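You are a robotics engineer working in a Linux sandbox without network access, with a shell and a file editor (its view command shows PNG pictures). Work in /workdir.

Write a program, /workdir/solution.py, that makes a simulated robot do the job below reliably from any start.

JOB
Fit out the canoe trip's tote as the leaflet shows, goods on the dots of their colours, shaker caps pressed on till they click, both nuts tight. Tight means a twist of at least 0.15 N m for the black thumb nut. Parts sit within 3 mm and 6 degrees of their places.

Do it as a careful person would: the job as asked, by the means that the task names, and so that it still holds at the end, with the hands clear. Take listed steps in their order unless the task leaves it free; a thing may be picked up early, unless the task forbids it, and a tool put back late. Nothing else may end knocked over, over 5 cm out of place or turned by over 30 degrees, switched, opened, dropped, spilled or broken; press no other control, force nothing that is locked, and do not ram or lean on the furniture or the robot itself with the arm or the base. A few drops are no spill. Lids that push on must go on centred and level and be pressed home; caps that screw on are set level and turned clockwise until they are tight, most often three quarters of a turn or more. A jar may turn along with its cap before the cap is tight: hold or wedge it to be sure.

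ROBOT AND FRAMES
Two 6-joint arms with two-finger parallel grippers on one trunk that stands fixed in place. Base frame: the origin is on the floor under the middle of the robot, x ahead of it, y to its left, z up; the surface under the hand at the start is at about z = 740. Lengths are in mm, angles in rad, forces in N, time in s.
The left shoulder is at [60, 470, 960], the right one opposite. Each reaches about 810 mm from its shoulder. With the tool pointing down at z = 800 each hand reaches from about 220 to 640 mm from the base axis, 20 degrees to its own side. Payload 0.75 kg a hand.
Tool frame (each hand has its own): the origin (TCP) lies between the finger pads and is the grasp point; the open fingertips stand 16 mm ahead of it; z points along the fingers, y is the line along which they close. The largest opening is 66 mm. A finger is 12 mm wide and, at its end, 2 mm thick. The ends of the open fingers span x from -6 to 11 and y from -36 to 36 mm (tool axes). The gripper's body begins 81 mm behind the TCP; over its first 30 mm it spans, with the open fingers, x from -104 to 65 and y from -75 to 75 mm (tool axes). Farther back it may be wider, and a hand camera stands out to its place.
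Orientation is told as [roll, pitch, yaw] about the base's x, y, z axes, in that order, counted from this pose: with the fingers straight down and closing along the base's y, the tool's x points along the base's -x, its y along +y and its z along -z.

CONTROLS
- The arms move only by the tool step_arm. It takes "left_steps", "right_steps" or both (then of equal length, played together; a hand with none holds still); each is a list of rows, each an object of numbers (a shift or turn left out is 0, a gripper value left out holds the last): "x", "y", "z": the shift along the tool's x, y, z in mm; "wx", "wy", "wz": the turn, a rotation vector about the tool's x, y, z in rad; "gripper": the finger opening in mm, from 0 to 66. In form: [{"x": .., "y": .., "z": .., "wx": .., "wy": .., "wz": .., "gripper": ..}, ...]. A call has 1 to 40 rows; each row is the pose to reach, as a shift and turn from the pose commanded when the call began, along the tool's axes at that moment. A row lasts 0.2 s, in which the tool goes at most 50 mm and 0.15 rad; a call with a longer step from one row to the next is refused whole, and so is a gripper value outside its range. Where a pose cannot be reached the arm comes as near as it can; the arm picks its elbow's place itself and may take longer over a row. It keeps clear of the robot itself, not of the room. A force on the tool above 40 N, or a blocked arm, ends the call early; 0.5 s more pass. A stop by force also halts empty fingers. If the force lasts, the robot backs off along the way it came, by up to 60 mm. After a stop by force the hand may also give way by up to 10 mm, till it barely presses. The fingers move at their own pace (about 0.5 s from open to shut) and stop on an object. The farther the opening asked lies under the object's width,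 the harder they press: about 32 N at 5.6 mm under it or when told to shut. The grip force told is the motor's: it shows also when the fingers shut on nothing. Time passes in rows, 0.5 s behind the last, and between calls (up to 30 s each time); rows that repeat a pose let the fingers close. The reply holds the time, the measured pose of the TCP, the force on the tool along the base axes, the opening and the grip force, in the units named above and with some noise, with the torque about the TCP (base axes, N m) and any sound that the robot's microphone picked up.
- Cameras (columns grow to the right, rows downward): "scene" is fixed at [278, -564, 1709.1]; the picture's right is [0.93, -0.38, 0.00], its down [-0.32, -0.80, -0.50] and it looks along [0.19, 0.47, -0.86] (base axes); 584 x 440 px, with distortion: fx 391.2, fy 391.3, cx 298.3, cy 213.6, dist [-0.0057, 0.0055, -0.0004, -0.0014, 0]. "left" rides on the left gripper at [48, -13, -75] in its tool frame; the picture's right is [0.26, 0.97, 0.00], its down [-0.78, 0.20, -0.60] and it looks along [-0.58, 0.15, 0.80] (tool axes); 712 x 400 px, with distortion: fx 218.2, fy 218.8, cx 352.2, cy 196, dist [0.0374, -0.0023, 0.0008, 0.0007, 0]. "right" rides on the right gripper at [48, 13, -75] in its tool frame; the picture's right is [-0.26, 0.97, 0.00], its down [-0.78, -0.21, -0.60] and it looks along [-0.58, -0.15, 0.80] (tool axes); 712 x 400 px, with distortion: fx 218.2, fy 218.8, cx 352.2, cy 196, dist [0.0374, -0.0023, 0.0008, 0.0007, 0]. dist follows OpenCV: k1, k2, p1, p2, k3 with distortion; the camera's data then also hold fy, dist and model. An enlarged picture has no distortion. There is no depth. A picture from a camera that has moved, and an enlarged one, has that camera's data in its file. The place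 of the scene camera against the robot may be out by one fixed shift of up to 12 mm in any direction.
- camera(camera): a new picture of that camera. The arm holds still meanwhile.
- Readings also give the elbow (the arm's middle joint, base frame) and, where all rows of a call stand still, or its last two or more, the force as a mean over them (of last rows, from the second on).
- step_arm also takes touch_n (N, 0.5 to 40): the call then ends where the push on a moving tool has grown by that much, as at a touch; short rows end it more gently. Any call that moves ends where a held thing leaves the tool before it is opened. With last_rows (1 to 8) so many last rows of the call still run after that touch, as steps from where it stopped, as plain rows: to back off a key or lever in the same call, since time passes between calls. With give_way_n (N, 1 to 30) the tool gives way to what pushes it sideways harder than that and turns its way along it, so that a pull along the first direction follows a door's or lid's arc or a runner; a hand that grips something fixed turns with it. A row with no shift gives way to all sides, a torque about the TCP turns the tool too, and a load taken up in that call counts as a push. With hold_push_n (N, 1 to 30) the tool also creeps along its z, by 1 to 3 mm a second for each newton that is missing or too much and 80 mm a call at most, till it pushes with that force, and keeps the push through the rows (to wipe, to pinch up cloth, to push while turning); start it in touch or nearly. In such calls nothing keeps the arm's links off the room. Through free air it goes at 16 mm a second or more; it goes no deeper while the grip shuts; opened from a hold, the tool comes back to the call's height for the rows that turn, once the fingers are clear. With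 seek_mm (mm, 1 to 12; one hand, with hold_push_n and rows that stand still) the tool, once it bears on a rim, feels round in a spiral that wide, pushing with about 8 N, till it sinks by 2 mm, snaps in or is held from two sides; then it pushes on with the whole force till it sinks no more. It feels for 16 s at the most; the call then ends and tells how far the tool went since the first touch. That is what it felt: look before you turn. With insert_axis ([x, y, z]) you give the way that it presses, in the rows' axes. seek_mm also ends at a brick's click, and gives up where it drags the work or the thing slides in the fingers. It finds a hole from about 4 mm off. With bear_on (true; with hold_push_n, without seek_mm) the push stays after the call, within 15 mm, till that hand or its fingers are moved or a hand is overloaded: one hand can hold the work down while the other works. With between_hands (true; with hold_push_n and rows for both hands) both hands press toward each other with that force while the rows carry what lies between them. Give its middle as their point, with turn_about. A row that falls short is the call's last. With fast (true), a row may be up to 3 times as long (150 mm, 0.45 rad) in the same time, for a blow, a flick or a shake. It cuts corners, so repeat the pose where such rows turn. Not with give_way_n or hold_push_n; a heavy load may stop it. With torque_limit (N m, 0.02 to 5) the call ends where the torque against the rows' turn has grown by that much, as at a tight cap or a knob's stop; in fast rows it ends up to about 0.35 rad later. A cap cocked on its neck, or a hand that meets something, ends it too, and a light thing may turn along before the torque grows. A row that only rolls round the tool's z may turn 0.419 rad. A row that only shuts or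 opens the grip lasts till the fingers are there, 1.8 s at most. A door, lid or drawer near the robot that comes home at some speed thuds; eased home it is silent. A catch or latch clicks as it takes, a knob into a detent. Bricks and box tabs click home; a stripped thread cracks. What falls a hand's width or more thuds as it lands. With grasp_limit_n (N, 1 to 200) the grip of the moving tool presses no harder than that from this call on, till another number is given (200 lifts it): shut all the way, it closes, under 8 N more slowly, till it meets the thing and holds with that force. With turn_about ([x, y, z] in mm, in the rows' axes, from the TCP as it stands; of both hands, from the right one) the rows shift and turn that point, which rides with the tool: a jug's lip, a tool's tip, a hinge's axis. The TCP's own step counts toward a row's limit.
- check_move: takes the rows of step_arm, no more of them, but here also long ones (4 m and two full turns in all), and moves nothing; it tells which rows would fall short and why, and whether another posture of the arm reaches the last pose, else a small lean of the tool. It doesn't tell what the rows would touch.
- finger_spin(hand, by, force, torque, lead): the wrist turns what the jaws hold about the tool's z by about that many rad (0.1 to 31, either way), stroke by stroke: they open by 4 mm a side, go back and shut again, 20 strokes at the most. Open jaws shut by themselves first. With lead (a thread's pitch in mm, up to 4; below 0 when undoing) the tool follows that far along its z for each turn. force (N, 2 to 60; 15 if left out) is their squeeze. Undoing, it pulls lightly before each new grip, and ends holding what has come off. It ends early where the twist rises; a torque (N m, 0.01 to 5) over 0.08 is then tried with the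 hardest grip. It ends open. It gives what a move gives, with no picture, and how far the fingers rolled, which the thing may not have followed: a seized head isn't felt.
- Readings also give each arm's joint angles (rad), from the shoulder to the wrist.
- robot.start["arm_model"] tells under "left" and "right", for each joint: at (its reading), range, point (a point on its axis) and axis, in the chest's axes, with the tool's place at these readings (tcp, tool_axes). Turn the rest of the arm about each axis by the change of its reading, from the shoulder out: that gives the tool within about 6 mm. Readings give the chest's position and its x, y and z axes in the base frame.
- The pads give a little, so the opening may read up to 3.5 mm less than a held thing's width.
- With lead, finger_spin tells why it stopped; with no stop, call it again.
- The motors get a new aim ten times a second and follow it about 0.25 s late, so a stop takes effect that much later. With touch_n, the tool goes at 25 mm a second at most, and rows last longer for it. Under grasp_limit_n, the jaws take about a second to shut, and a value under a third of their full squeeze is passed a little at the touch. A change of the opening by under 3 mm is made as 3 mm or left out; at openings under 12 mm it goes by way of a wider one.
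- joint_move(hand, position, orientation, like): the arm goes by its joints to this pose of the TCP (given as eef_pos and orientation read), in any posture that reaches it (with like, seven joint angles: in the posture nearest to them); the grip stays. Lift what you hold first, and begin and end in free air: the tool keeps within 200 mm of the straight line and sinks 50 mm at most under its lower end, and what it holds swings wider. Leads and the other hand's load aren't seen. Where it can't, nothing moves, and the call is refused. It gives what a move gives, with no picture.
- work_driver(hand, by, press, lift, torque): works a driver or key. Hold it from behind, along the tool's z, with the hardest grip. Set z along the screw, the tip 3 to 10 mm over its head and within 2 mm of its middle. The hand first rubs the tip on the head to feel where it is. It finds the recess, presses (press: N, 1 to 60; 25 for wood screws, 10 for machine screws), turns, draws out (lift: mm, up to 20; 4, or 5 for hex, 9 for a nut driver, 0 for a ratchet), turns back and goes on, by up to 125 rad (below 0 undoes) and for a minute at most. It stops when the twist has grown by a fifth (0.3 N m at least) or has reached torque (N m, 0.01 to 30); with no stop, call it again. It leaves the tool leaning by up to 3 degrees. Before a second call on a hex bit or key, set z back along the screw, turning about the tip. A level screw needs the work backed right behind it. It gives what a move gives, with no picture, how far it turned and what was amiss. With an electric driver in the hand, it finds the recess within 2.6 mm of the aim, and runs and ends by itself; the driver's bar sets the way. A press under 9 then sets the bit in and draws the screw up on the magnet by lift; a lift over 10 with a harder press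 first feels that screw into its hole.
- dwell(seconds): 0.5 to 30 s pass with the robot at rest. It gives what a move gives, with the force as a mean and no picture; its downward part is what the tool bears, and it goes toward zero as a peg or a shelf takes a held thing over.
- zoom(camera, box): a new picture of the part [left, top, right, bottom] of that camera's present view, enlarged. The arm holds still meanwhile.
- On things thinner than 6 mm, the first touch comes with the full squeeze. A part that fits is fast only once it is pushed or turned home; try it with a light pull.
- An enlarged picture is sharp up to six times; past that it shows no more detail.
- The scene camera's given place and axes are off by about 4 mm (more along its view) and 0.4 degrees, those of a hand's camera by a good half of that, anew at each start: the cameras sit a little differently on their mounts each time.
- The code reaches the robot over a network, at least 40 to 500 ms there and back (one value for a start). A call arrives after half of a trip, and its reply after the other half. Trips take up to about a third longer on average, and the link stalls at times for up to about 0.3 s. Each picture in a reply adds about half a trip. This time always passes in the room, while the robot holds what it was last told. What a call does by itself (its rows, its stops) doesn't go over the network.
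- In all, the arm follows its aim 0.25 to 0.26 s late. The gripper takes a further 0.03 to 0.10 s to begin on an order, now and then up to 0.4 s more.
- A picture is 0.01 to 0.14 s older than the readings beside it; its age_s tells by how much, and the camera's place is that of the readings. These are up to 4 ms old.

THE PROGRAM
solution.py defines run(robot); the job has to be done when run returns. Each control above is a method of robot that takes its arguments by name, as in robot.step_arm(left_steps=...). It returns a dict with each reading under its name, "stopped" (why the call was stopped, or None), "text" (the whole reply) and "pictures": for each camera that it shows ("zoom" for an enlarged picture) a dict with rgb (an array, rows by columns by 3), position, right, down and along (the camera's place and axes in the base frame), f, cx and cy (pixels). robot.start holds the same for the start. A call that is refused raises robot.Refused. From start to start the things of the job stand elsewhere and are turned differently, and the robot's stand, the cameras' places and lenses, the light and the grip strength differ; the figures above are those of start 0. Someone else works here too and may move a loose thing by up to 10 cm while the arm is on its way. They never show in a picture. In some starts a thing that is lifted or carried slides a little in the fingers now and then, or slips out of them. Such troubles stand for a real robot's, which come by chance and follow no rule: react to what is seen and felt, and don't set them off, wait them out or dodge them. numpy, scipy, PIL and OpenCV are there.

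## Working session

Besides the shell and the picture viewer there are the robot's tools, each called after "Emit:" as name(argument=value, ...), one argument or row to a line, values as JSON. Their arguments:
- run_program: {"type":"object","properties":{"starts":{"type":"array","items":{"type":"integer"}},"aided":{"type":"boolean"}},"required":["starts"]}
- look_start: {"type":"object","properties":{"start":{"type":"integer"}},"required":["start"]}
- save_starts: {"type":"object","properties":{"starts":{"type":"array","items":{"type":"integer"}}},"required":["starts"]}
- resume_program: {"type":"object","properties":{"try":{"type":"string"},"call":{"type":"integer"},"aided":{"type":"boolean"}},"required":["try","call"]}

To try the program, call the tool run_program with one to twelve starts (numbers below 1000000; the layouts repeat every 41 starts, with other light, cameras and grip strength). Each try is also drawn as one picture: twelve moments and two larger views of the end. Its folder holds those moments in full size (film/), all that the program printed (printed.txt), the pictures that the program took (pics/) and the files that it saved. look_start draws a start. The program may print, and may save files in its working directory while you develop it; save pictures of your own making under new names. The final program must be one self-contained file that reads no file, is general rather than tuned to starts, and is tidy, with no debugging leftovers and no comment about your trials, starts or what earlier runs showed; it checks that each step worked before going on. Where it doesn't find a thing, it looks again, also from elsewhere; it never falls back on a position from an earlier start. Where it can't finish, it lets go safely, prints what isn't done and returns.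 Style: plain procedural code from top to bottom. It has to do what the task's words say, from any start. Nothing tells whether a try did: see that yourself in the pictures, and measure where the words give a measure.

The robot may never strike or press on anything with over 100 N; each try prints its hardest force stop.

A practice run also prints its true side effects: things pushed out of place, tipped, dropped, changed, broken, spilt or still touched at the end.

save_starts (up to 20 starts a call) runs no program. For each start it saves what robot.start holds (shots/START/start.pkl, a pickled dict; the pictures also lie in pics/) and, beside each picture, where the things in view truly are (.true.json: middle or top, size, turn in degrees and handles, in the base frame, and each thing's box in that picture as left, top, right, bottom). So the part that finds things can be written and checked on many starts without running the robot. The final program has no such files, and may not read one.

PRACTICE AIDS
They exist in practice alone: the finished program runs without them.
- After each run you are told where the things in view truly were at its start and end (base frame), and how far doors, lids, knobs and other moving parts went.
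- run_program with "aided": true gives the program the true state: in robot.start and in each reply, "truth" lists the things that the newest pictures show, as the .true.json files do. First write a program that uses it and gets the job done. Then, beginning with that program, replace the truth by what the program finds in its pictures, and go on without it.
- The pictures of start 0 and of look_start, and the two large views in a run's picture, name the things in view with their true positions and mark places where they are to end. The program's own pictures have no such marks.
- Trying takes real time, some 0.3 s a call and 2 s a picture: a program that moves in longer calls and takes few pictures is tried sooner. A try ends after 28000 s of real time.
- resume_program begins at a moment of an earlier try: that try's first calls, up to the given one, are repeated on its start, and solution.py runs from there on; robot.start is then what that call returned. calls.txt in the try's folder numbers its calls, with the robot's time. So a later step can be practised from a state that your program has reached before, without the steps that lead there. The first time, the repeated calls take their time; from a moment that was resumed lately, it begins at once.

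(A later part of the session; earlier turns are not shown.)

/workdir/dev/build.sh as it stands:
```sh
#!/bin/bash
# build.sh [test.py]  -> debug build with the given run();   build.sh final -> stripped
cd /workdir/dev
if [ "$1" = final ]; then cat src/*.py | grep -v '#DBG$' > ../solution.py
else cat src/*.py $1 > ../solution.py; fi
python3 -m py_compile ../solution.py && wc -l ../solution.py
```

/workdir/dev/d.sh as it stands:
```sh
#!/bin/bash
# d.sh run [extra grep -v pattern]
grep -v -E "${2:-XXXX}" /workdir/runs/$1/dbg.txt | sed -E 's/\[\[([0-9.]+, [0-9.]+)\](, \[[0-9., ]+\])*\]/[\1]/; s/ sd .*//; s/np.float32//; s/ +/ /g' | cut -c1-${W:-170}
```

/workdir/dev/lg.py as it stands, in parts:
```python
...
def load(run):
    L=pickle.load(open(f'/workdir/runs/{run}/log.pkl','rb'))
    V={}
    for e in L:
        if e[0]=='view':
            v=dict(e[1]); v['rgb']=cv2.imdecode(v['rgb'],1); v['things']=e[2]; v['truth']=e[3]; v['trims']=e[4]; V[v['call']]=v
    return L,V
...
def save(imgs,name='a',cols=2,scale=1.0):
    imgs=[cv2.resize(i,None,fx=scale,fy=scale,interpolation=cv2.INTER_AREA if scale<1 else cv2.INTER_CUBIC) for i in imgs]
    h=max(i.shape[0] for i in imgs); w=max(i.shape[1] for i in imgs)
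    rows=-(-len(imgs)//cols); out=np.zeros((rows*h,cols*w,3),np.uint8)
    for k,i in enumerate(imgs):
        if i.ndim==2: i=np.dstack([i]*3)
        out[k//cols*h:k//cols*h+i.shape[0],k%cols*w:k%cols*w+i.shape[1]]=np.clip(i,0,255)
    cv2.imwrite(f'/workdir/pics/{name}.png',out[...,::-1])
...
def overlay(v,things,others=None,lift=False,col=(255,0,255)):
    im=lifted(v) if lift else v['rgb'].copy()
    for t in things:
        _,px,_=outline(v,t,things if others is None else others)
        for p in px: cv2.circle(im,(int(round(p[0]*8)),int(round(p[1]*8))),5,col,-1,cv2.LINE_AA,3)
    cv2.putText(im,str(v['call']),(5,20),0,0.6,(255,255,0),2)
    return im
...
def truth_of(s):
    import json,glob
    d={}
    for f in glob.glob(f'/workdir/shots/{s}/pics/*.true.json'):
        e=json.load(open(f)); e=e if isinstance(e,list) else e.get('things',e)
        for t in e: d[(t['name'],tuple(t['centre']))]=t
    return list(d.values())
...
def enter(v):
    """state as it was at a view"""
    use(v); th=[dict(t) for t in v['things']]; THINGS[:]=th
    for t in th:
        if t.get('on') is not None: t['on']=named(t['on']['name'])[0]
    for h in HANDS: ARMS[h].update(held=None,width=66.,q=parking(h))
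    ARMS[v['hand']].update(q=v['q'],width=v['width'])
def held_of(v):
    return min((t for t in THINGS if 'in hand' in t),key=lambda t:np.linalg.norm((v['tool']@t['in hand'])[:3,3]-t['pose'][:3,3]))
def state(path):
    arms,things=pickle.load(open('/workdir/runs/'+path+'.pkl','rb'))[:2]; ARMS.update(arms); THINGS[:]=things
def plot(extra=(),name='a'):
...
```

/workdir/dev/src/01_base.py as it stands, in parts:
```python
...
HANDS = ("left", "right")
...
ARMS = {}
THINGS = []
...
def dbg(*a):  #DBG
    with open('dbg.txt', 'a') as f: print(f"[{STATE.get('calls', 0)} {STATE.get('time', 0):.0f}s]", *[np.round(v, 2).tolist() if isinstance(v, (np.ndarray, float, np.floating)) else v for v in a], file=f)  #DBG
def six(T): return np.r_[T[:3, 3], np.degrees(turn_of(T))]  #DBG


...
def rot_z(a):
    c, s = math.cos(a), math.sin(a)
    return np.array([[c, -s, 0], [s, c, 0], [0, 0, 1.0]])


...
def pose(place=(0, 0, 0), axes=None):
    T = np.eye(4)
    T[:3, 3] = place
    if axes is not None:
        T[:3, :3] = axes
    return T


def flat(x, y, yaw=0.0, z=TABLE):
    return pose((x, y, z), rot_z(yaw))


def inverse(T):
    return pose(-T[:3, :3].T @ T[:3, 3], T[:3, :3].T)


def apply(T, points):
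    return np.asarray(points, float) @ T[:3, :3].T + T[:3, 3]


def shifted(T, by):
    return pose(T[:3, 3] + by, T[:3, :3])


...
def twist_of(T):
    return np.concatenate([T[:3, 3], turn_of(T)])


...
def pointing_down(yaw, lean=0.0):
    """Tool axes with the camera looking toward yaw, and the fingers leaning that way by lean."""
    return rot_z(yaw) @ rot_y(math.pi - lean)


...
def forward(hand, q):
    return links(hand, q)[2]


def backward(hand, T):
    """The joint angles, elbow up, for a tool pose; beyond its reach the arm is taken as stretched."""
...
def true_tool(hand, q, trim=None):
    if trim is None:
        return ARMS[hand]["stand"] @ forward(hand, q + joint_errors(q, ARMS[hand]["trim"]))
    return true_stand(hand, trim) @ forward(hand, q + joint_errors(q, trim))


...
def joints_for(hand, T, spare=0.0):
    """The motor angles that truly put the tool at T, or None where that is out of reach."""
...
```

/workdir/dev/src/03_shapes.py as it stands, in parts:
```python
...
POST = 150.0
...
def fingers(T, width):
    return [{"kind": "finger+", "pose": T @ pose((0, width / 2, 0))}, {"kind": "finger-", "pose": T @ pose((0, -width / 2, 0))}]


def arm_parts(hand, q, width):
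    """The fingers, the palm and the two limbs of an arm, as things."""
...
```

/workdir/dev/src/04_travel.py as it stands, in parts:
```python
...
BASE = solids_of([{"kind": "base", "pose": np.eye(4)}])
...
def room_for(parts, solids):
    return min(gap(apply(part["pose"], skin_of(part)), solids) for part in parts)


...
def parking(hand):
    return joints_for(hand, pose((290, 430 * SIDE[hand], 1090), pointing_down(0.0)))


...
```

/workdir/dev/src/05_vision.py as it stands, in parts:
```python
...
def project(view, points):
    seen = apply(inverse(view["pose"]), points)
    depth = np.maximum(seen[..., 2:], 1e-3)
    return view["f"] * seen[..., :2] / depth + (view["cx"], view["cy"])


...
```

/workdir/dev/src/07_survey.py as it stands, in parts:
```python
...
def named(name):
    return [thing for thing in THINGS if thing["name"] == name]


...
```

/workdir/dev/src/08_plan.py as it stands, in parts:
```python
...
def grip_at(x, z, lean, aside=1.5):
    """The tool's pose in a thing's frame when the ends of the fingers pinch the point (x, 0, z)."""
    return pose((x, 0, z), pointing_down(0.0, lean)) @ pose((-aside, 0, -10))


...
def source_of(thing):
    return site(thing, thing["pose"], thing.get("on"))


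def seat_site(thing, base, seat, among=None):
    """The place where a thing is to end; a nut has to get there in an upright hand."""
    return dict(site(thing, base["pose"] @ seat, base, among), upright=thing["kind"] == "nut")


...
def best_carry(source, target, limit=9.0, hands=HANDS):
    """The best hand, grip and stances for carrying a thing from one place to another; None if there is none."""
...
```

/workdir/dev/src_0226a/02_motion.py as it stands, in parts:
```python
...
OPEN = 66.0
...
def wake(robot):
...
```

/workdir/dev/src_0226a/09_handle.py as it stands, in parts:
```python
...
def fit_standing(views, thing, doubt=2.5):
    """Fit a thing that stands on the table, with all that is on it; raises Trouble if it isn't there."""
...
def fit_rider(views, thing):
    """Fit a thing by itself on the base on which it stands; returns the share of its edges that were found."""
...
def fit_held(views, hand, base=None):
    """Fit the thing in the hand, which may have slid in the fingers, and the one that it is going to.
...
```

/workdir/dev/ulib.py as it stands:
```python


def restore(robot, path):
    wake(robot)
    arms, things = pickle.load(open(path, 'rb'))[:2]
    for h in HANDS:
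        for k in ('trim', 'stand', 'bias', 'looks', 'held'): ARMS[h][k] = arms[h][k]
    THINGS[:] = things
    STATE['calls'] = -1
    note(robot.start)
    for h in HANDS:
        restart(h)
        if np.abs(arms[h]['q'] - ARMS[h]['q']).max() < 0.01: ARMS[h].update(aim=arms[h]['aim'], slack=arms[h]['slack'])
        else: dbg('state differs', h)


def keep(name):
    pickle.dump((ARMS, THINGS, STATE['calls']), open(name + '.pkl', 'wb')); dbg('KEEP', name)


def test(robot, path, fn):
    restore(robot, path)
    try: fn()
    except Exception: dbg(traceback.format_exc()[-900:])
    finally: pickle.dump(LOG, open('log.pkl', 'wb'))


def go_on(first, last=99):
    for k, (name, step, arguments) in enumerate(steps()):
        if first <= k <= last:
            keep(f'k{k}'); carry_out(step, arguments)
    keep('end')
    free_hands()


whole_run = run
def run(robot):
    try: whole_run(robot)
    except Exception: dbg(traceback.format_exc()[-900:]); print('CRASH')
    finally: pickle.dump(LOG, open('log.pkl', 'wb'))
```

View /workdir/pics/a.png

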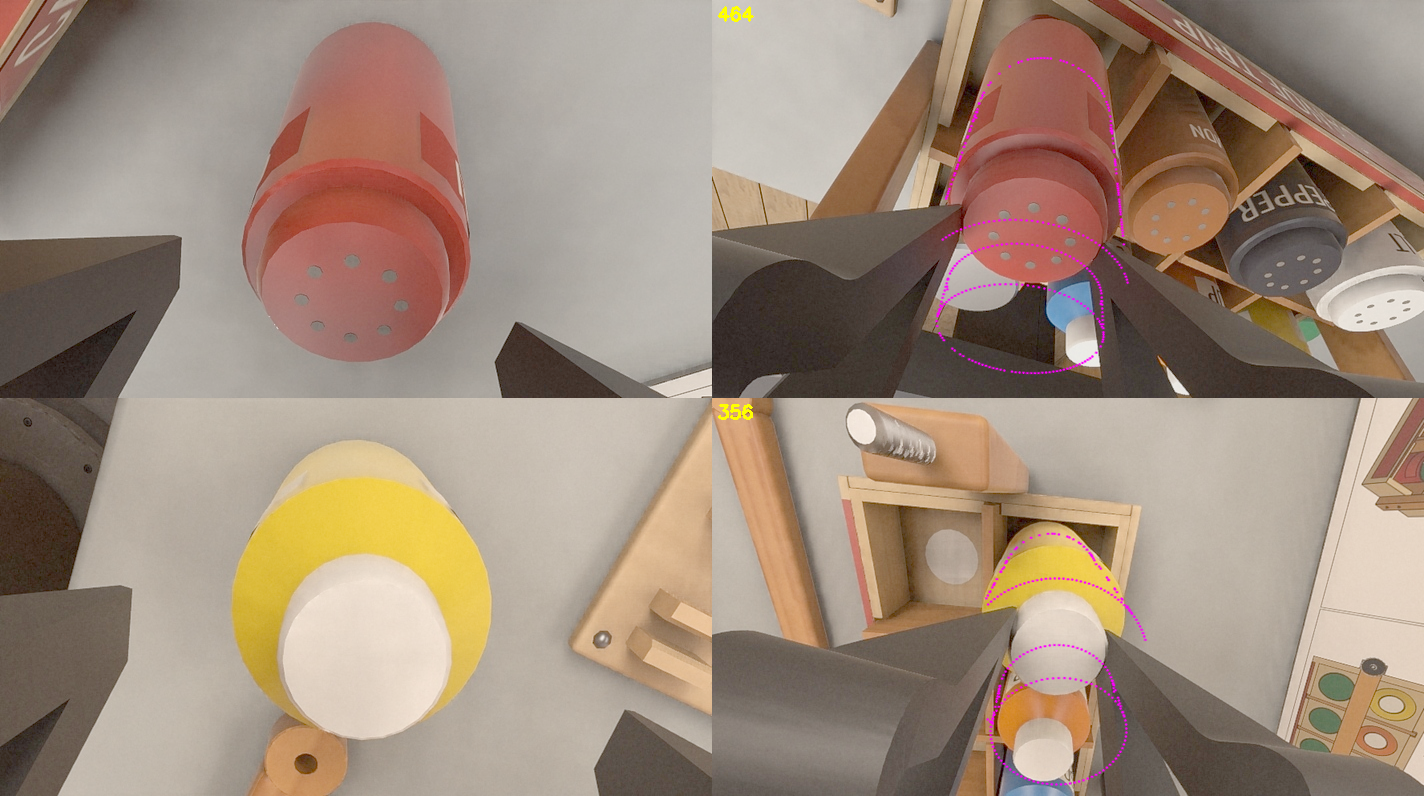

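```bash
cd /workdir/dev; ls ../runs/039_start1 | head -30; sed -n 460,470p ../runs/039_start1/calls.txt | cut -c1-200; cat > t2.py <<'E'
from lg import *
for run,cs in (('039_start1',(464,)),('039_start5',(356,))):
    L,V=load(run)
    for c in cs:
        v=V[c]; enter(v); h=held_of(v); print(run,c,v['width'], inverse(h['in hand'])[:3,3], apply(inverse(h['in hand']),(0,0,10)))
E
python3 t2.py; grep -h "!!" ../runs/039_start*/dbg.txt | grep -v -i "snap\|torque\|twist" | sed -E 's/^\[[0-9]+ [0-9]+s\]//' | cut -c1-220 | sort | uniq -c | sort -rn | head -20
```

```text
calls.txt
dbg.txt
film
film.png
k0.pkl
k1.pkl
k10.pkl
k11.pkl
k12.pkl
k2.pkl
k3.pkl
k4.pkl
k5.pkl
k6.pkl
k7.pkl
k8.pkl
k9.pkl
log.pkl
pics
printed.txt
solution.py
trouble463.pkl
trouble594.pkl
460 851.6 s step_arm
461 853.6 s step_arm
462 855.8 s step_arm
463 864.4 s step_arm
464 864.5 s zoom
465 868.0 s step_arm
466 869.6 s step_arm
467 871.0 s step_arm
468 876.0 s step_arm
469 877.6 s step_arm
470 878.8 s step_arm
039_start1 464 37.4 [-1.24604689e+00  3.52336549e-02  7.00851744e+01] [ 1.87695353e+00 -1.24578416e-03  6.05854093e+01]
039_start5 356 27.1 [1.41861126e+00 4.86279593e-02 8.47766663e+01] [ 3.84560290e-01 -5.36381470e-03  7.48304196e+01]
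      1    !! right ['stopped in row 5 (right hand): the held thing left the tool; the commanded pose is now the measured one']
      1    !! right ['stopped in row 1 (right hand): the held thing left the tool; the commanded pose is now the measured one']
      1    !! left ['heard: thud', 'stopped in row 11 (left hand): the held thing left the tool; the commanded pose is now the measured one']
      1    !! left ["left hand out of reach, approached as far as the arm can: row 22 (row 22: the arm would meet the robot's body; short by 7.0 mm and 0.0 rad)"]
```

```bash
cd /workdir/dev; W=200 ./d.sh 039_start11 | grep -E "TROUBLE|work place|aside|drag|is at|KEEP (k17|trouble)" | head -30; cat > t3.py <<'E'
from lg import *
import time
state('039_start11/k17')
for h in HANDS: ARMS[h]['q']=parking(h)
bar=named('bar')[0]; tote=named('tote')[0]
src=source_of(bar); tg=seat_site(bar,tote,flat(0,0,z=POST))
for n,(a,b) in dict(first=(src,src),second=(tg,tg),direct=(src,tg)).items():
    for h in HANDS:
        p=best_carry(a,b,hands=[h]); print(n,h,p and (round(p['cost'],2),six(p['grip']).round(0)))
plot()
E
python3 t3.py
```

```text
[88 138s] work place 125 1.33 [405.54, 10.0] -114.0 False
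[88 138s] drag left [-18.5, -68.5, 50.0, 0.0, 180.0, 0.0]
[99 179s] dragged to [5.58, -4.39, 0.0, 0.0, 0.0, -1.02] [1.6, -2.0, -4.2]
[104 188s] is at [3.0, -2.71, -0.2, -0.02, -0.06, 1.6]
[493 895s] TROUBLE the cap isn't where it was ['carry_out', 'put_cap', 'fetch', 'take', 'grasp', 'fit_standing']
[493 895s] KEEP trouble492
[651 1169s] KEEP k17
[651 1169s] TROUBLE no hand can bring the bar to its place ['carry_out', 'put_bar', 'slot_in', 'fetch']
[651 1169s] KEEP trouble650
[695 1222s] TROUBLE no hand can bring the bar to its place ['carry_out', 'put_bar', 'slot_in', 'fetch']
[695 1222s] KEEP trouble694
[737 1276s] TROUBLE no hand can bring the bar to its place ['carry_out', 'put_bar', 'slot_in', 'fetch']
[737 1276s] KEEP trouble736
[779 1330s] TROUBLE no hand can bring the bar to its place ['carry_out', 'put_bar', 'slot_in', 'fetch']
[779 1330s] KEEP trouble778
[821 1382s] TROUBLE no hand can bring the bar to its place ['carry_out', 'put_bar', 'slot_in', 'fetch']
[821 1382s] KEEP trouble820
[864 1446s] TROUBLE the left hand was stopped on its way ['carry_out', 'put_bar', 'slot_in', 'fetch', 'take', 'grasp', 'travel', 'follow']
[864 1446s] KEEP trouble863
first left None
first right None
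second left (np.float64(0.16), array([-25.,   0.,  20.,   0., 174.,   0.]))
second right (np.float64(0.11), array([-25.,   0.,  20.,   0., 174.,   0.]))
direct left None
direct right None
```

View /workdir/pics/a.png

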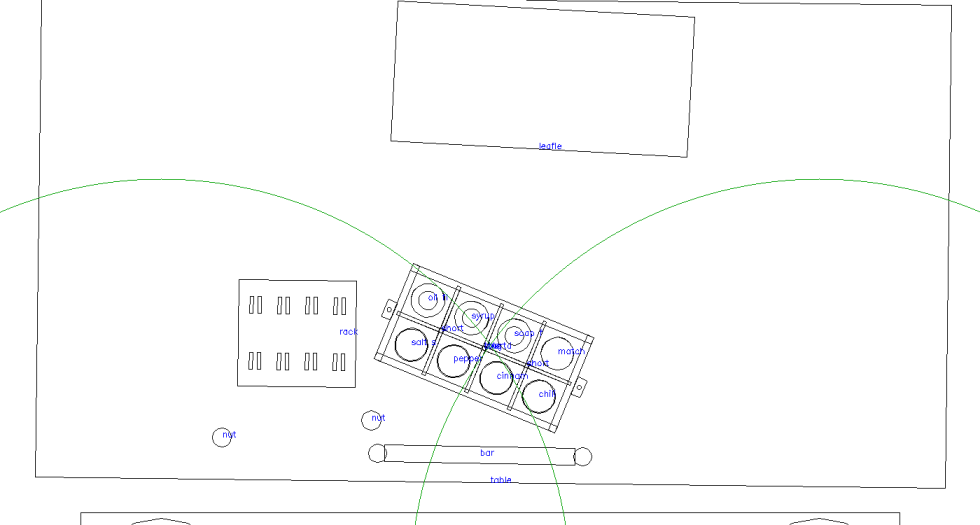

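```bash
cd /workdir/dev; W=250 ./d.sh 039_start11 | tail -22 | head -14; cat > t3.py <<'E'
from lg import *
state('039_start11/k17')
for h in HANDS: ARMS[h]['q']=parking(h); print(h, np.degrees(ARMS[h]['trim'][:6]).round(1))
bar=named('bar')[0]; tote=named('tote')[0]
print(six(bar['pose']))
src=source_of(bar)
for h in HANDS:
  for lean in np.radians((0,18,36)):
    for x in (-100,-50,0,50,100):
      for turn in (0,np.pi):
        T=bar['pose']@pose(axes=rot_z(turn))@grip_at(x,10.5,lean)
        q=joints_for(h,T,0.08)
        if q is None: continue
        parts=arm_parts(h,q,36)
        ob=[room_for(fingers(U, OPEN) + [{"kind": h + " palm", "pose": U}], BASE) for U in (forward(h,q),true_tool(h,q))]
        print(h,round(np.degrees(lean)),x,round(turn),'palm',round(room_for(parts[2:3],src['solids'])),'base',np.round(ob),T[:3,3].round())
E
python3 t3.py
```

```text
[695 1222s] search bar [0.7400000095367432]
[695 1222s] search nut [0.7200000286102295, 0.6800000071525574]
[695 1222s] TROUBLE no hand can bring the bar to its place ['carry_out', 'put_bar', 'slot_in', 'fetch']
[695 1222s] KEEP trouble694
[737 1276s] search bar [0.7400000095367432]
[737 1276s] search nut [0.7300000190734863, 0.6700000166893005]
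[737 1276s] TROUBLE no hand can bring the bar to its place ['carry_out', 'put_bar', 'slot_in', 'fetch']
[737 1276s] KEEP trouble736
[779 1330s] search bar [0.7300000190734863]
[779 1330s] search nut [0.7099999785423279, 0.6800000071525574]
[779 1330s] TROUBLE no hand can bring the bar to its place ['carry_out', 'put_bar', 'slot_in', 'fetch']
[779 1330s] KEEP trouble778
[821 1382s] search bar [0.75]
[821 1382s] search nut [0.7400000095367432, 0.6800000071525574]
left [ 0.6  0.1  0.4  0.7 -2.3 -0.3]
right [-0.5  0.1  0.1 -0.8  1.7  4.7]
[ 2.49911371e+02  1.42502748e+01  7.39895199e+02 -6.66955840e-09
  1.04729880e-08  8.90775410e+01]
left 0 -100 0 palm -4 base [11.  5.] [248. -84. 760.]
left 0 -100 3 palm 30 base [11.  8.] [251. 113. 760.]
left 0 -50 0 palm -4 base [11.  6.] [249. -34. 760.]
left 0 -50 3 palm 21 base [11.  7.] [251.  63. 760.]
left 0 0 0 palm 12 base [11.  7.] [250.  16. 760.]
left 0 0 3 palm 12 base [11.  7.] [250.  13. 760.]
left 0 50 0 palm 21 base [11.  7.] [251.  66. 760.]
left 0 50 3 palm -4 base [11.  6.] [249. -37. 760.]
left 0 100 0 palm 30 base [11.  8.] [252. 116. 760.]
left 0 100 3 palm -4 base [11.  5.] [248. -87. 760.]
left 18 -100 3 palm 30 base [9. 9.] [252. 116. 760.]
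left 18 -50 3 palm 26 base [9. 8.] [251.  66. 760.]
left 18 0 0 palm 12 base [11.  6.] [250.  13. 760.]
left 18 0 3 palm 18 base [9. 7.] [250.  16. 760.]
left 18 50 0 palm 14 base [12.  7.] [251.  63. 760.]
left 18 50 3 palm 12 base [10.  6.] [249. -34. 760.]
left 18 100 0 palm 28 base [12.  8.] [251. 113. 760.]
left 18 100 3 palm -7 base [10.  5.] [248. -84. 760.]
left 36 -100 3 palm 30 base [10.  9.] [252. 119. 759.]
left 36 -50 3 palm 30 base [9. 8.] [251.  69. 759.]
left 36 0 3 palm 17 base [8. 7.] [250.  19. 759.]
left 36 50 0 palm 12 base [12.  7.] [251.  60. 759.]
left 36 50 3 palm 11 base [7. 7.] [249. -31. 759.]
left 36 100 0 palm 14 base [12.  7.] [251. 110. 759.]
left 36 100 3 palm -6 base [7. 6.] [248. -81. 759.]
right 0 -100 0 palm -4 base [1. 5.] [248. -84. 760.]
right 0 -50 0 palm -4 base [1. 6.] [249. -34. 760.]
right 0 -50 3 palm 21 base [2. 7.] [251.  63. 760.]
right 0 0 0 palm 12 base [2. 7.] [250.  16. 760.]
right 0 0 3 palm 12 base [2. 7.] [250.  13. 760.]
right 0 50 0 palm 21 base [2. 7.] [251.  66. 760.]
right 0 50 3 palm -4 base [1. 6.] [249. -37. 760.]
right 0 100 3 palm -4 base [1. 5.] [248. -87. 760.]
right 18 -100 0 palm 2 base [3. 5.] [248. -87. 760.]
right 18 -50 0 palm -11 base [3. 5.] [249. -37. 760.]
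right 18 0 0 palm 12 base [3. 6.] [250.  13. 760.]
right 18 0 3 palm 18 base [1. 7.] [250.  16. 760.]
right 18 50 0 palm 14 base [3. 7.] [251.  63. 760.]
right 18 50 3 palm 12 base [1. 6.] [249. -34. 760.]
right 18 100 0 palm 28 base [3. 8.] [251. 113. 760.]
right 18 100 3 palm -7 base [1. 5.] [248. -84. 760.]
right 36 -100 0 palm 9 base [4. 4.] [248. -90. 759.]
right 36 -50 0 palm -12 base [5. 5.] [249. -40. 759.]
right 36 0 0 palm -8 base [5. 6.] [250.  10. 759.]
right 36 50 0 palm 12 base [5. 7.] [251.  60. 759.]
right 36 100 0 palm 14 base [5. 7.] [251. 110. 759.]
right 36 100 3 palm -6 base [0. 6.] [248. -81. 759.]
```

```bash
cd /workdir/dev; W=250 ./d.sh 039_start11 | tail -7; grep -l "robot's body" ../runs/*/dbg.txt; grep -h -B3 "robot's body" ../runs/03*/dbg.txt | cut -c1-220 | tail -30; cat > t4.py <<'E'
from lg import *
for s in range(20):
    tr=truth_of(s)
    d={}
    for t in tr: d.setdefault(t['name'],[]).append(t['centre'][:2])
    if s==0: print(list(d))
    far=max((np.hypot(c[0]-60,c[1]+470),n,c) for n,cs in d.items() for c in cs if any(k in n for k in('shaker','flask','tin')) and 'cap' not in n)
    print(s,[ (n[:4],np.round(min(cs))) for n,cs in d.items() if any(k in n for k in('bar','cap'))], round(far[0]),np.round(far[2]))
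E
python3 t4.py | cut -c1-200
```

```text
[821 1382s] KEEP trouble820
[863 1436s] search bar [0.7400000095367432]
[863 1436s] search nut [0.7300000190734863, 0.6700000166893005]
[863 1436s] plan bar left 2.54 42.0 False [401.77, 7.63, 889.68]
[864 1446s] !! left ["left hand out of reach, approached as far as the arm can: row 22 (row 22: the arm would meet the robot's body; short by 7.0 mm and 0.0 rad)"]
[864 1446s] TROUBLE the left hand was stopped on its way ['carry_out', 'put_bar', 'slot_in', 'fetch', 'take', 'grasp', 'travel', 'follow']
[864 1446s] KEEP trouble863
../runs/025_start4/dbg.txt
../runs/026_start4/dbg.txt
../runs/039_start11/dbg.txt
[863 1436s]     search bar [0.7400000095367432]
[863 1436s]     search nut [0.7300000190734863, 0.6700000166893005]
[863 1436s] plan bar left 2.54 42.0 False [401.77, 7.63, 889.68]
[864 1446s]   !! left ["left hand out of reach, approached as far as the arm can: row 22 (row 22: the arm would meet the robot's body; short by 7.0 mm and 0.0 rad)"]
['plywood tote', 'long divider', 'short divider', 'salt shaker', 'pepper shaker', 'cinnamon shaker', 'chili shaker', 'oil flask', 'syrup flask', 'soap flask', 'match tin', 'carrying bar', 'shaker cap'
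0 [('carr', array([336., -17.])), ('shak', array([ 329., -352.]))] 693 [632. -78.]
1 [('carr', array([339.,  26.])), ('shak', array([ 324., -184.]))] 678 [615. -81.]
2 [('carr', array([268.,  80.])), ('shak', array([ 270., -169.]))] 738 [ 740. -184.]
3 [('carr', array([360.,   8.])), ('shak', array([ 360., -213.]))] 694 [ 733. -302.]
4 [('carr', array([286.,  84.])), ('shak', array([ 306., -138.]))] 773 [588.  95.]
5 [('carr', array([290.,  42.])), ('shak', array([ 283., -355.]))] 699 [ 693. -174.]
6 [('carr', array([386.,  29.])), ('shak', array([ 367., -311.]))] 731 [ 716. -148.]
7 [('carr', array([271.,  52.])), ('shak', array([ 279., -198.]))] 775 [550. 130.]
8 [('carr', array([329., -21.])), ('shak', array([ 339., -225.]))] 688 [588. -29.]
9 [('carr', array([332., -52.])), ('shak', array([ 396., -281.]))] 674 [ 728. -378.]
10 [('carr', array([269.,  37.])), ('shak', array([ 265., -202.]))] 774 [547. 131.]
11 [('carr', array([250.,  17.])), ('shak', array([ 431., -322.]))] 640 [576. -92.]
12 [('carr', array([334.,  13.])), ('shak', array([ 353., -206.]))] 737 [602.  29.]
13 [('carr', array([259.,  85.])), ('shak', array([ 426., -164.]))] 643 [ 692. -351.]
14 [('carr', array([363.,  37.])), ('shak', array([ 402., -234.]))] 761 [ 799. -288.]
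15 [('carr', array([280.,  84.])), ('shak', array([ 443., -478.]))] 682 [555.  -1.]
16 [('carr', array([313.,  16.])), ('shak', array([ 276., -341.]))] 680 [ 695. -226.]
17 [('carr', array([270.,  -9.])), ('shak', array([ 270., -279.]))] 760 [548. 112.]
18 [('carr', array([255.,  -7.])), ('shak', array([ 385., -199.]))] 716 [582.  20.]
19 [('carr', array([255.,  69.])), ('shak', array([ 349., -158.]))] 782 [629.  66.]
```

```bash
cd /workdir/dev; cat > u40.py <<'E'

def run(robot):
    import re
    wake(robot)
    out=[]
    def probe(hand, T):
        start = inverse(forward(hand, ARMS[hand]["aim"]))
        rows=[]
        for U in (shifted(T,(60,0,150)), T):
            step = twist_of(start @ U)
            rows.append(dict(zip(("x", "y", "z", "wx", "wy", "wz"), map(float, step))))
        return robot.check_move(**{hand+"_steps":rows})["text"]
    hand='left'
    first=True
    for y in (60,200):
      for z in (752,760,775):
        for lean in (0,18,42,-18):
          for turn in (-1,1):
            def T_at(x): return pose((x,y,z+10*math.cos(math.radians(lean))-10), pointing_down(-math.pi/2, math.radians(lean)) @ rot_z(0 if turn<0 else math.pi))
            if joints_for(hand,T_at(250)) is None: continue
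            lo,hi=170,290
            for _ in range(6):
                mid=(lo+hi)/2; t=probe(hand,T_at(mid))
                if first and 'body' in t: dbg(t); first=False
                if 'body' in t or 'itself' in t: lo=mid
                else: hi=mid
            q=backward(hand,T_at(hi)); U=T_at(hi)
            dbg(y,z,lean,turn,'min x',hi,'model room',[round(room_for([p],BASE),1) for p in fingers(U,OPEN)+[{"kind":"left palm","pose":U}]])
E
./build.sh "ulib.py u40.py"
```

```text
2268 ../solution.py
```

Emit:
run_program(
  starts=[11],
)

```text
start 11: the program ran to its end; ended at 15 s after 276 calls; force stops 0; side effects: none; picture: runs/040_start11/film.png
truly, at the start (base frame, mm): plywood tote middle [428.0, 26.0, 828.0], turned -86.0 degrees; long divider middle [420.0, 220.0, 778.0], turned 0.0 degrees; short divider middle [420.0, 260.0, 778.0], turned 0.0 degrees; short divider middle [420.0, 300.0, 778.0], turned 0.0 degrees; short divider middle [420.0, 340.0, 778.0], turned 0.0 degrees; salt shaker middle [347.0, -289.0, 782.0], turned 38.0 degrees; pepper shaker middle [615.0, -249.0, 782.0], turned -7.0 degrees; cinnamon shaker middle [354.0, -525.0, 782.0], turned 12.0 degrees; chili shaker middle [449.0, -406.0, 782.0], turned 99.0 degrees; oil flask middle [460.0, -487.0, 797.0], turned 124.0 degrees; syrup flask middle [537.0, -222.0, 797.0], turned -89.0 degrees; soap flask middle [535.0, -290.0, 797.0], turned 92.0 degrees; match tin middle [576.0, -92.0, 787.0], turned -164.0 degrees; carrying bar middle [250.0, 17.0, 748.0], turned -90.0 degrees; shaker cap middle [431.0, -322.0, 747.0], turned -116.0 degrees; shaker cap middle [448.0, -229.0, 747.0], turned 174.0 degrees
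truly, at the end (base frame, mm): plywood tote middle [428.0, 26.0, 828.0], turned -86.0 degrees; long divider middle [420.0, 220.0, 778.0], turned 0.0 degrees; short divider middle [420.0, 260.0, 778.0], turned 0.0 degrees; short divider middle [420.0, 300.0, 778.0], turned 0.0 degrees; short divider middle [420.0, 340.0, 778.0], turned 0.0 degrees; salt shaker middle [347.0, -289.0, 782.0], turned 38.0 degrees; pepper shaker middle [615.0, -249.0, 782.0], turned -7.0 degrees; cinnamon shaker middle [354.0, -525.0, 782.0], turned 12.0 degrees; chili shaker middle [449.0, -406.0, 782.0], turned 99.0 degrees; oil flask middle [460.0, -487.0, 797.0], turned 124.0 degrees; syrup flask middle [537.0, -222.0, 797.0], turned -89.0 degrees; soap flask middle [535.0, -290.0, 797.0], turned 92.0 degrees; match tin middle [576.0, -92.0, 787.0], turned -164.0 degrees; carrying bar middle [250.0, 17.0, 748.0], turned -90.0 degrees; shaker cap middle [431.0, -322.0, 747.0], turned -116.0 degrees; shaker cap middle [448.0, -229.0, 747.0], turned 174.0 degrees
```

```bash
cd /workdir/dev; W=300 ./d.sh 040_start11 | sed 's/np.float64//g'
```

```text
[0 0s] left hand would fall short: row 2 (row 2: the arm would meet the robot's body; short by 13.0 mm and 0.0 rad; no clear posture reaches the last pose from here; it does with the tool turned by [0.0, 0.262, 0.0] rad about the base axes)
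[0 0s] 60 752 0 -1 min x 235.62 model room [30.0, 6.6, -7.4]
[0 0s] 60 752 0 1 min x 233.75 model room [4.8, 30.0, -8.0]
[0 0s] 60 752 18 -1 min x 250.62 model room [30.0, 21.6, 7.6]
[0 0s] 60 752 18 1 min x 250.62 model room [21.6, 30.0, 7.6]
[0 0s] 60 752 42 -1 min x 250.62 model room [30.0, 21.6, 7.6]
[0 0s] 60 752 42 1 min x 250.62 model room [21.6, 30.0, 7.6]
[0 0s] 60 752 -18 -1 min x 250.62 model room [30.0, 21.6, 7.6]
[0 0s] 60 752 -18 1 min x 250.62 model room [21.6, 30.0, 7.6]
[0 0s] 60 760 0 -1 min x 235.62 model room [30.0, 6.6, 0.0]
[0 0s] 60 760 0 1 min x 233.75 model room [4.8, 30.0, 0.0]
[0 0s] 60 760 18 -1 min x 246.88 model room [30.0, 17.9, 3.9]
[0 0s] 60 760 18 1 min x 246.88 model room [17.9, 30.0, 3.9]
[0 0s] 60 760 42 -1 min x 250.62 model room [30.0, 21.6, 7.6]
[0 0s] 60 760 42 1 min x 250.62 model room [21.6, 30.0, 7.6]
[0 0s] 60 760 -18 -1 min x 235.62 model room [30.0, 6.6, -7.4]
[0 0s] 60 760 -18 1 min x 233.75 model room [4.8, 30.0, -9.2]
[0 0s] 60 775 0 -1 min x 233.75 model room [30.0, 5.4, 15.0]
[0 0s] 60 775 0 1 min x 233.75 model room [5.4, 30.0, 15.0]
[0 0s] 60 775 18 -1 min x 233.75 model room [30.0, 4.9, 5.5]
[0 0s] 60 775 18 1 min x 233.75 model room [4.9, 30.0, 5.5]
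[0 0s] 60 775 42 -1 min x 250.62 model room [30.0, 21.6, 7.6]
[0 0s] 60 775 42 1 min x 250.62 model room [21.6, 30.0, 7.6]
[0 0s] 60 775 -18 -1 min x 233.75 model room [30.0, 4.9, 5.5]
[0 0s] 60 775 -18 1 min x 233.75 model room [4.9, 30.0, 5.5]
[0 0s] 200 752 0 -1 min x 248.75 model room [30.0, 19.8, 5.8]
[0 0s] 200 752 0 1 min x 248.75 model room [19.8, 30.0, 5.8]
[0 0s] 200 752 18 -1 min x 250.62 model room [30.0, 21.6, 7.6]
[0 0s] 200 752 18 1 min x 250.62 model room [21.6, 30.0, 7.6]
[0 0s] 200 752 42 1 min x 250.62 model room [21.6, 30.0, 7.6]
[0 0s] 200 752 -18 -1 min x 250.62 model room [30.0, 21.6, 7.6]
[0 0s] 200 752 -18 1 min x 250.62 model room [21.6, 30.0, 7.6]
[0 0s] 200 760 0 -1 min x 235.62 model room [30.0, 6.6, 0.0]
[0 0s] 200 760 0 1 min x 233.75 model room [4.8, 30.0, 0.0]
[0 0s] 200 760 18 -1 min x 248.75 model room [30.0, 19.8, 5.8]
[0 0s] 200 760 18 1 min x 248.75 model room [19.8, 30.0, 5.8]
[0 0s] 200 760 42 1 min x 250.62 model room [21.6, 30.0, 7.6]
[0 0s] 200 760 -18 -1 min x 248.75 model room [30.0, 19.8, 5.8]
[0 0s] 200 760 -18 1 min x 248.75 model room [19.8, 30.0, 5.8]
[0 0s] 200 775 0 -1 min x 233.75 model room [30.0, 5.4, 15.0]
[0 0s] 200 775 0 1 min x 233.75 model room [5.4, 30.0, 15.0]
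[0 0s] 200 775 18 -1 min x 235.62 model room [30.0, 6.6, 5.5]
[0 0s] 200 775 18 1 min x 233.75 model room [4.9, 30.0, 5.5]
[0 0s] 200 775 42 -1 min x 250.62 model room [30.0, 21.6, 7.6]
[0 0s] 200 775 42 1 min x 250.62 model room [21.6, 30.0, 7.6]
[0 0s] 200 775 -18 -1 min x 233.75 model room [30.0, 4.9, 5.5]
[0 0s] 200 775 -18 1 min x 233.75 model room [4.9, 30.0, 5.5]
```

```bash
cd /workdir/dev; W=170 ./d.sh 039_start12 | awk '/KEEP k7/{p=1} /KEEP k8/{p=0} p' | grep -v search | cut -c1-150 | head -70
```

```text
[347 634s] KEEP k7
[347 634s] plan oil flask right 0.03 6.0 True [304.89, -100.7, 740.0]
[349 640s] fit oil flask 0.65 370 moved [0.51, -0.02, 0.07, -0.13, -0.1, 0.0]
[352 646s] settle right 2 0.6 [0.84]
[353 648s] gripped oil flask 47.5 [2.01, 0.51, 1.09, 0.39, 0.24, 0.33]
[356 657s] held oil flask [0.6, 369.0] 0.0 slid [1.63, 0.08, -0.95, 0.27, 0.24, -0.03] base [1.63, 0.08, -0.95, 0.27, 0.24, -0.03]
[356 657s] held oil flask [0.6, 369.0] 0.0 slid [1.61, 0.07, -0.93, 0.32, 0.22, -0.03] base [-0.01, -0.01, 0.02, 0.05, -0.02, -0.01]
[358 664s] settle right 2 1.13 [-0.19]
[359 666s] lower -3 [0.51, 1.09, 0.8, 0.01, -0.22, -0.06] [-0.9, -0.4, 8.5]
[361 669s] plan oil flask left 0.48 12.0 False [403.82, 174.42, 749.37]
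[366 684s] fit oil flask 0.61 346 moved [-0.29, 0.1, 1.54, 0.06, 0.09, 0.0]
[371 694s] settle left 4 1.04 [1.55]
[372 696s] gripped oil flask 47.5 [0.79, 0.7, -0.89, 0.15, 0.36, -0.02]
[376 708s] held oil flask [0.54, 275.0] 0.75 slid [1.04, -0.12, -0.22, 0.06, -0.5, 0.01] base [0.31, -0.0, 0.53, -0.24, 0.11, 0.04]
[376 708s] held oil flask [0.65, 262.0] 0.74 slid [-0.22, -0.04, -0.99, -0.28, -3.76, -0.06] base [0.01, -0.0, 0.53, -0.24, 0.1, 0.0]
[383 723s] settle left 5 0.65 [0.27]
[384 724s] lower -2.5 [0.39, 0.77, 3.1, 0.35, -0.03, -0.37] [0.9, -1.3, 11.4]
[388 730s] fit tote 0.68 1060 moved [-0.11, -0.0, 0.99, -0.22, -0.18, -0.03]
[388 730s] rider oil flask 0.52 [-1.64, 4.42, 0.29]
[388 730s] on dot oil flask 4.16
[388 730s] plan oil flask left 0.24 12.0 False [404.19, 174.57, 749.54]
[390 732s] fit tote 0.67 1166 moved [0.37, 0.07, 2.29, -0.39, -0.51, -0.02]
[390 732s] rider oil flask 0.66 [-0.51, 0.19, 0.67]
[394 739s] settle left 2 0.28 [-0.11]
[395 741s] gripped oil flask 47.5 [-0.1, 0.03, 0.97, -0.11, 0.25, -0.02]
[398 744s] held oil flask [0.56, 282.0] 0.79 slid [0.53, 0.25, 0.45, -0.22, 0.35, -0.04] base [-0.09, 0.42, 0.75, -0.2, 0.05, 0.0]
[398 744s] held oil flask [0.67, 261.0] 0.78 slid [-0.82, 0.15, -1.06, -1.31, -3.58, -0.31] base [0.0, 0.0, 0.75, -0.2, 0.06, -0.0]
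[403 755s] settle left 3 0.62 [0.41]
[404 757s] lower -2.5 [0.44, -0.18, 3.22, 0.16, -0.14, -0.08] [-3.1, 1.5, 10.7]
[408 762s] fit tote 0.68 1071 moved [0.07, -0.23, 0.79, -0.21, -0.18, 0.0]
[408 762s] rider oil flask 0.53 [-1.65, 5.2, 0.34]
[408 762s] on dot oil flask 5.09
[408 762s] plan oil flask left 0.3 12.0 False [404.07, 174.53, 749.35]
[410 764s] fit tote 0.68 1171 moved [0.19, 0.05, 2.15, -0.35, -0.5, 0.01]
[410 764s] rider oil flask 0.68 [-0.58, 0.18, 0.62]
[414 772s] settle left 2 1.0 [-0.4]
[415 774s] gripped oil flask 47.5 [-0.79, 0.12, 0.73, -0.22, 0.35, -0.05]
[418 776s] held oil flask [0.57, 272.0] 0.78 slid [-0.59, 0.24, 0.42, -0.44, -1.24, -0.1] base [0.26, 0.12, 0.51, -0.24, 0.02, -0.01]
[418 776s] held oil flask [0.64, 262.0] 0.78 slid [-0.64, -0.14, -0.84, -0.89, -2.53, -0.23] base [-0.0, 0.0, 0.52, -0.24, 0.03, 0.0]
[424 790s] settle left 4 0.25 [0.13]
[425 791s] lower -2.5 [-0.26, 0.08, 3.05, 0.1, -0.13, -0.22] [-1.1, 0.2, 9.9]
[429 797s] fit tote 0.68 1094 moved [-0.1, -0.14, 0.93, -0.22, -0.15, -0.01]
[429 797s] rider oil flask 0.54 [-0.75, 3.84, 0.32]
[429 797s] on dot oil flask 4.18
[429 797s] plan oil flask left 0.24 12.0 False [404.25, 174.54, 749.55]
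[431 799s] fit tote 0.68 1160 moved [0.36, 0.14, 2.34, -0.38, -0.48, -0.01]
[431 799s] rider oil flask 0.64 [-0.43, -0.03, 0.6]
[435 806s] settle left 2 0.28 [-1.12]
[436 809s] gripped oil flask 47.5 [-0.02, -0.21, 2.9, -0.13, 0.54, 0.22]
[439 812s] held oil flask [0.61, 264.0] 0.78 slid [-0.2, -0.19, -0.48, -0.74, -2.72, -0.2] base [-0.26, 0.47, 0.43, -0.24, 0.06, 0.03]
[444 821s] settle left 3 0.26 [0.18]
[445 823s] lower -2.5 [0.12, 0.42, 3.16, 0.25, 0.28, -0.39] [-2.6, 3.0, 9.9]
[449 828s] fit tote 0.68 1099 moved [0.09, -0.22, 1.14, -0.26, -0.15, -0.03]
[449 828s] rider oil flask 0.54 [-0.36, 4.04, 0.32]
[449 828s] on dot oil flask 3.95
[449 828s] TROUBLE the oil flask doesn't stay on its dot ['carry_out', 'put_good']
[449 828s] KEEP trouble448
[493 885s] plan oil flask left 0.24 12.0 False [403.79, 173.88, 749.05]
[495 897s] fit tote 0.67 1138 moved [-0.29, 0.88, 2.32, -0.29, -0.53, 0.04]
[495 897s] rider oil flask 0.65 [-0.56, 0.03, 0.64]
[501 909s] settle left 4 0.7 [0.43]
[502 911s] gripped oil flask 47.6 [-0.55, -0.15, 0.16, -0.23, 0.34, 0.12]
[505 914s] held oil flask [0.62, 261.0] 0.75 slid [-0.48, -0.23, -0.88, -0.75, -2.6, -0.2] base [-0.34, 0.38, 0.57, -0.21, 0.11, 0.02]
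[512 928s] settle left 5 0.7 [0.11]
[513 929s] lower -2.5 [0.08, 0.84, 3.04, 0.08, -0.07, 0.08] [-3.5, 2.9, 10.5]
[517 934s] fit tote 0.7 1096 moved [0.21, -0.31, 0.88, -0.21, -0.22, -0.05]
[517 934s] rider oil flask 0.58 [-0.77, 4.4, 0.36]
[517 934s] on dot oil flask 4.37
[517 934s] plan oil flask left 0.24 12.0 False [403.99, 174.48, 749.37]
[519 936s] fit tote 0.68 1177 moved [0.35, 0.26, 2.14, -0.32, -0.45, 0.03]
```

```bash
cd /workdir/dev; ./build.sh ulib.py; cat > t1.py <<'E'
from lg import *
ims=[]
L,V=load('039_start12')
v=V[398]; enter(v)
h=held_of(v); h['pose']=v['tool']@h['in hand']; ARMS['left']['held']=h
ims.append(overlay(v,[h],THINGS,lift=True))
fit_held([v],'left',named('tote')[0])
ims.append(overlay(v,[h],THINGS,lift=True))
for c in (390,408):
    v=V[c]; enter(v); t=named('tote')[0]; g=named('oil flask')[0]
    fit_standing([v],t); fit_rider([v],g)
    ims.append(overlay(v,[g,t],THINGS,lift=True))
save(ims,'a',2,1.0)
E
python3 t1.py
```

```text
2240 ../solution.py
    held oil flask [0.56, 282.0] 0.79 slid [0.47, 0.24, 0.4, -0.12, 0.28, -0.02] base [-0.05, 0.36, 0.63, -0.23, 0.02, -0.0]
    held oil flask [0.64, 264.0] 0.78 slid [-0.54, -0.12, -0.91, -0.91, -2.89, -0.22] base [-0.02, 0.0, 0.65, -0.22, 0.04, 0.0]
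    fit tote 0.66 1167 moved [0.39, 0.07, 2.3, -0.39, -0.53, -0.02]
    rider oil flask 0.65 [-0.5, 0.24, 0.76]
    fit tote 0.68 1071 moved [0.13, -0.25, 0.73, -0.23, -0.19, -0.0]
    rider oil flask 0.54 [-1.69, 5.08, 0.24]
```

View /workdir/pics/a.png

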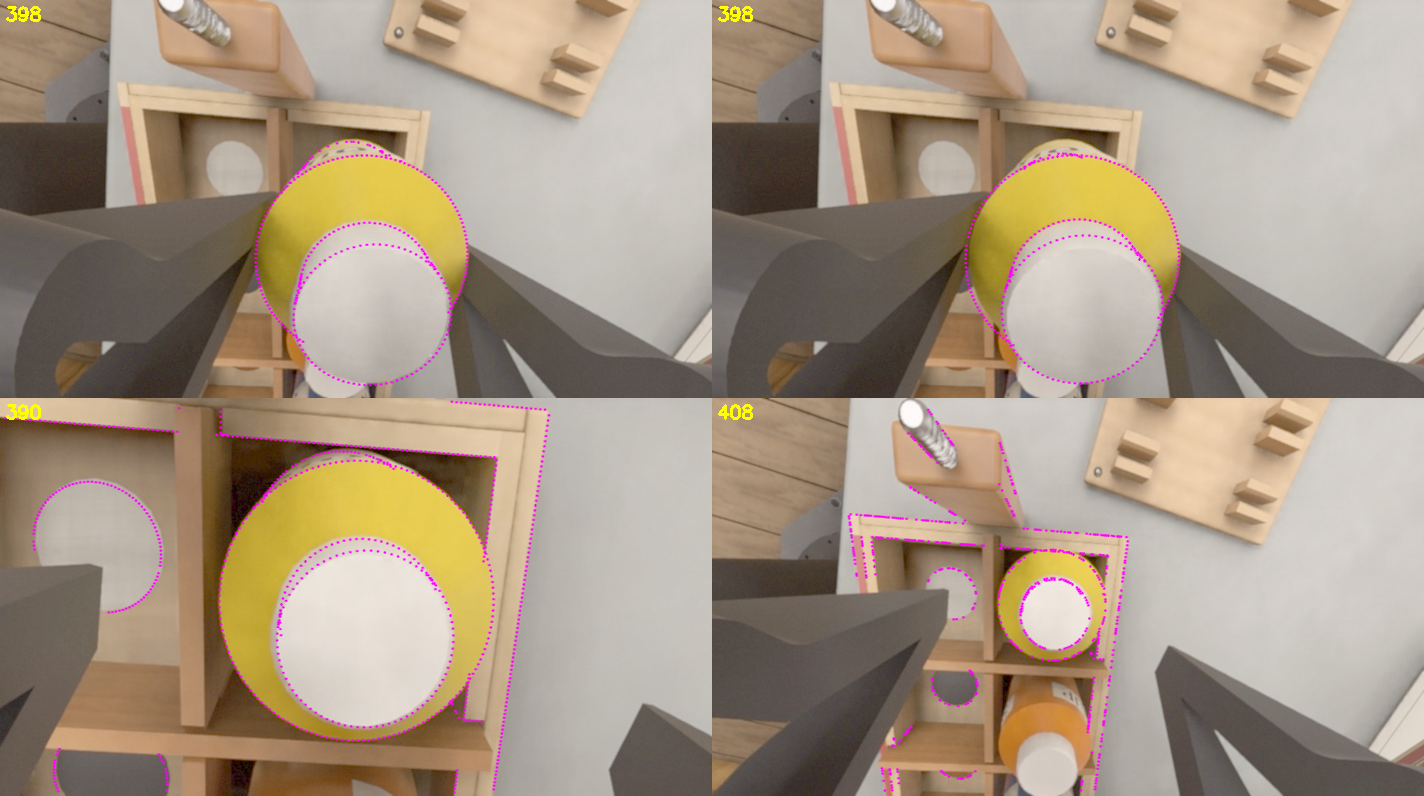

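```bash
cd /workdir/dev; cat > t5.py <<'E'
from lg import *
import re
S.dbg=lambda *a:None
data=[]
for s in (7,8,9,10,12,11):
    L,V=load(f'039_start{s}')
    for l in open(f'/workdir/runs/039_start{s}/dbg.txt'):
        m=re.match(r'\[(\d+) \d+s\]\s+fit (\w+ flask) ',l)
        if m: data.append((V[int(m[1])],m[2]))
print(len(data))
pickle.dump(data,open('flaskviews.pkl','wb'))
ims=[]
for v,n in data[::3][:6]:
    enter(v); g=named(n)[0]; fit_standing([v],g)
    c=project(v,apply(g['pose'],[(0,0,100)]))[0].astype(int)
    im=overlay(v,[g],THINGS,lift=True); ims.append(im)
save(ims,'a',2,1.0)
E
python3 t5.py
```

```text
21
```

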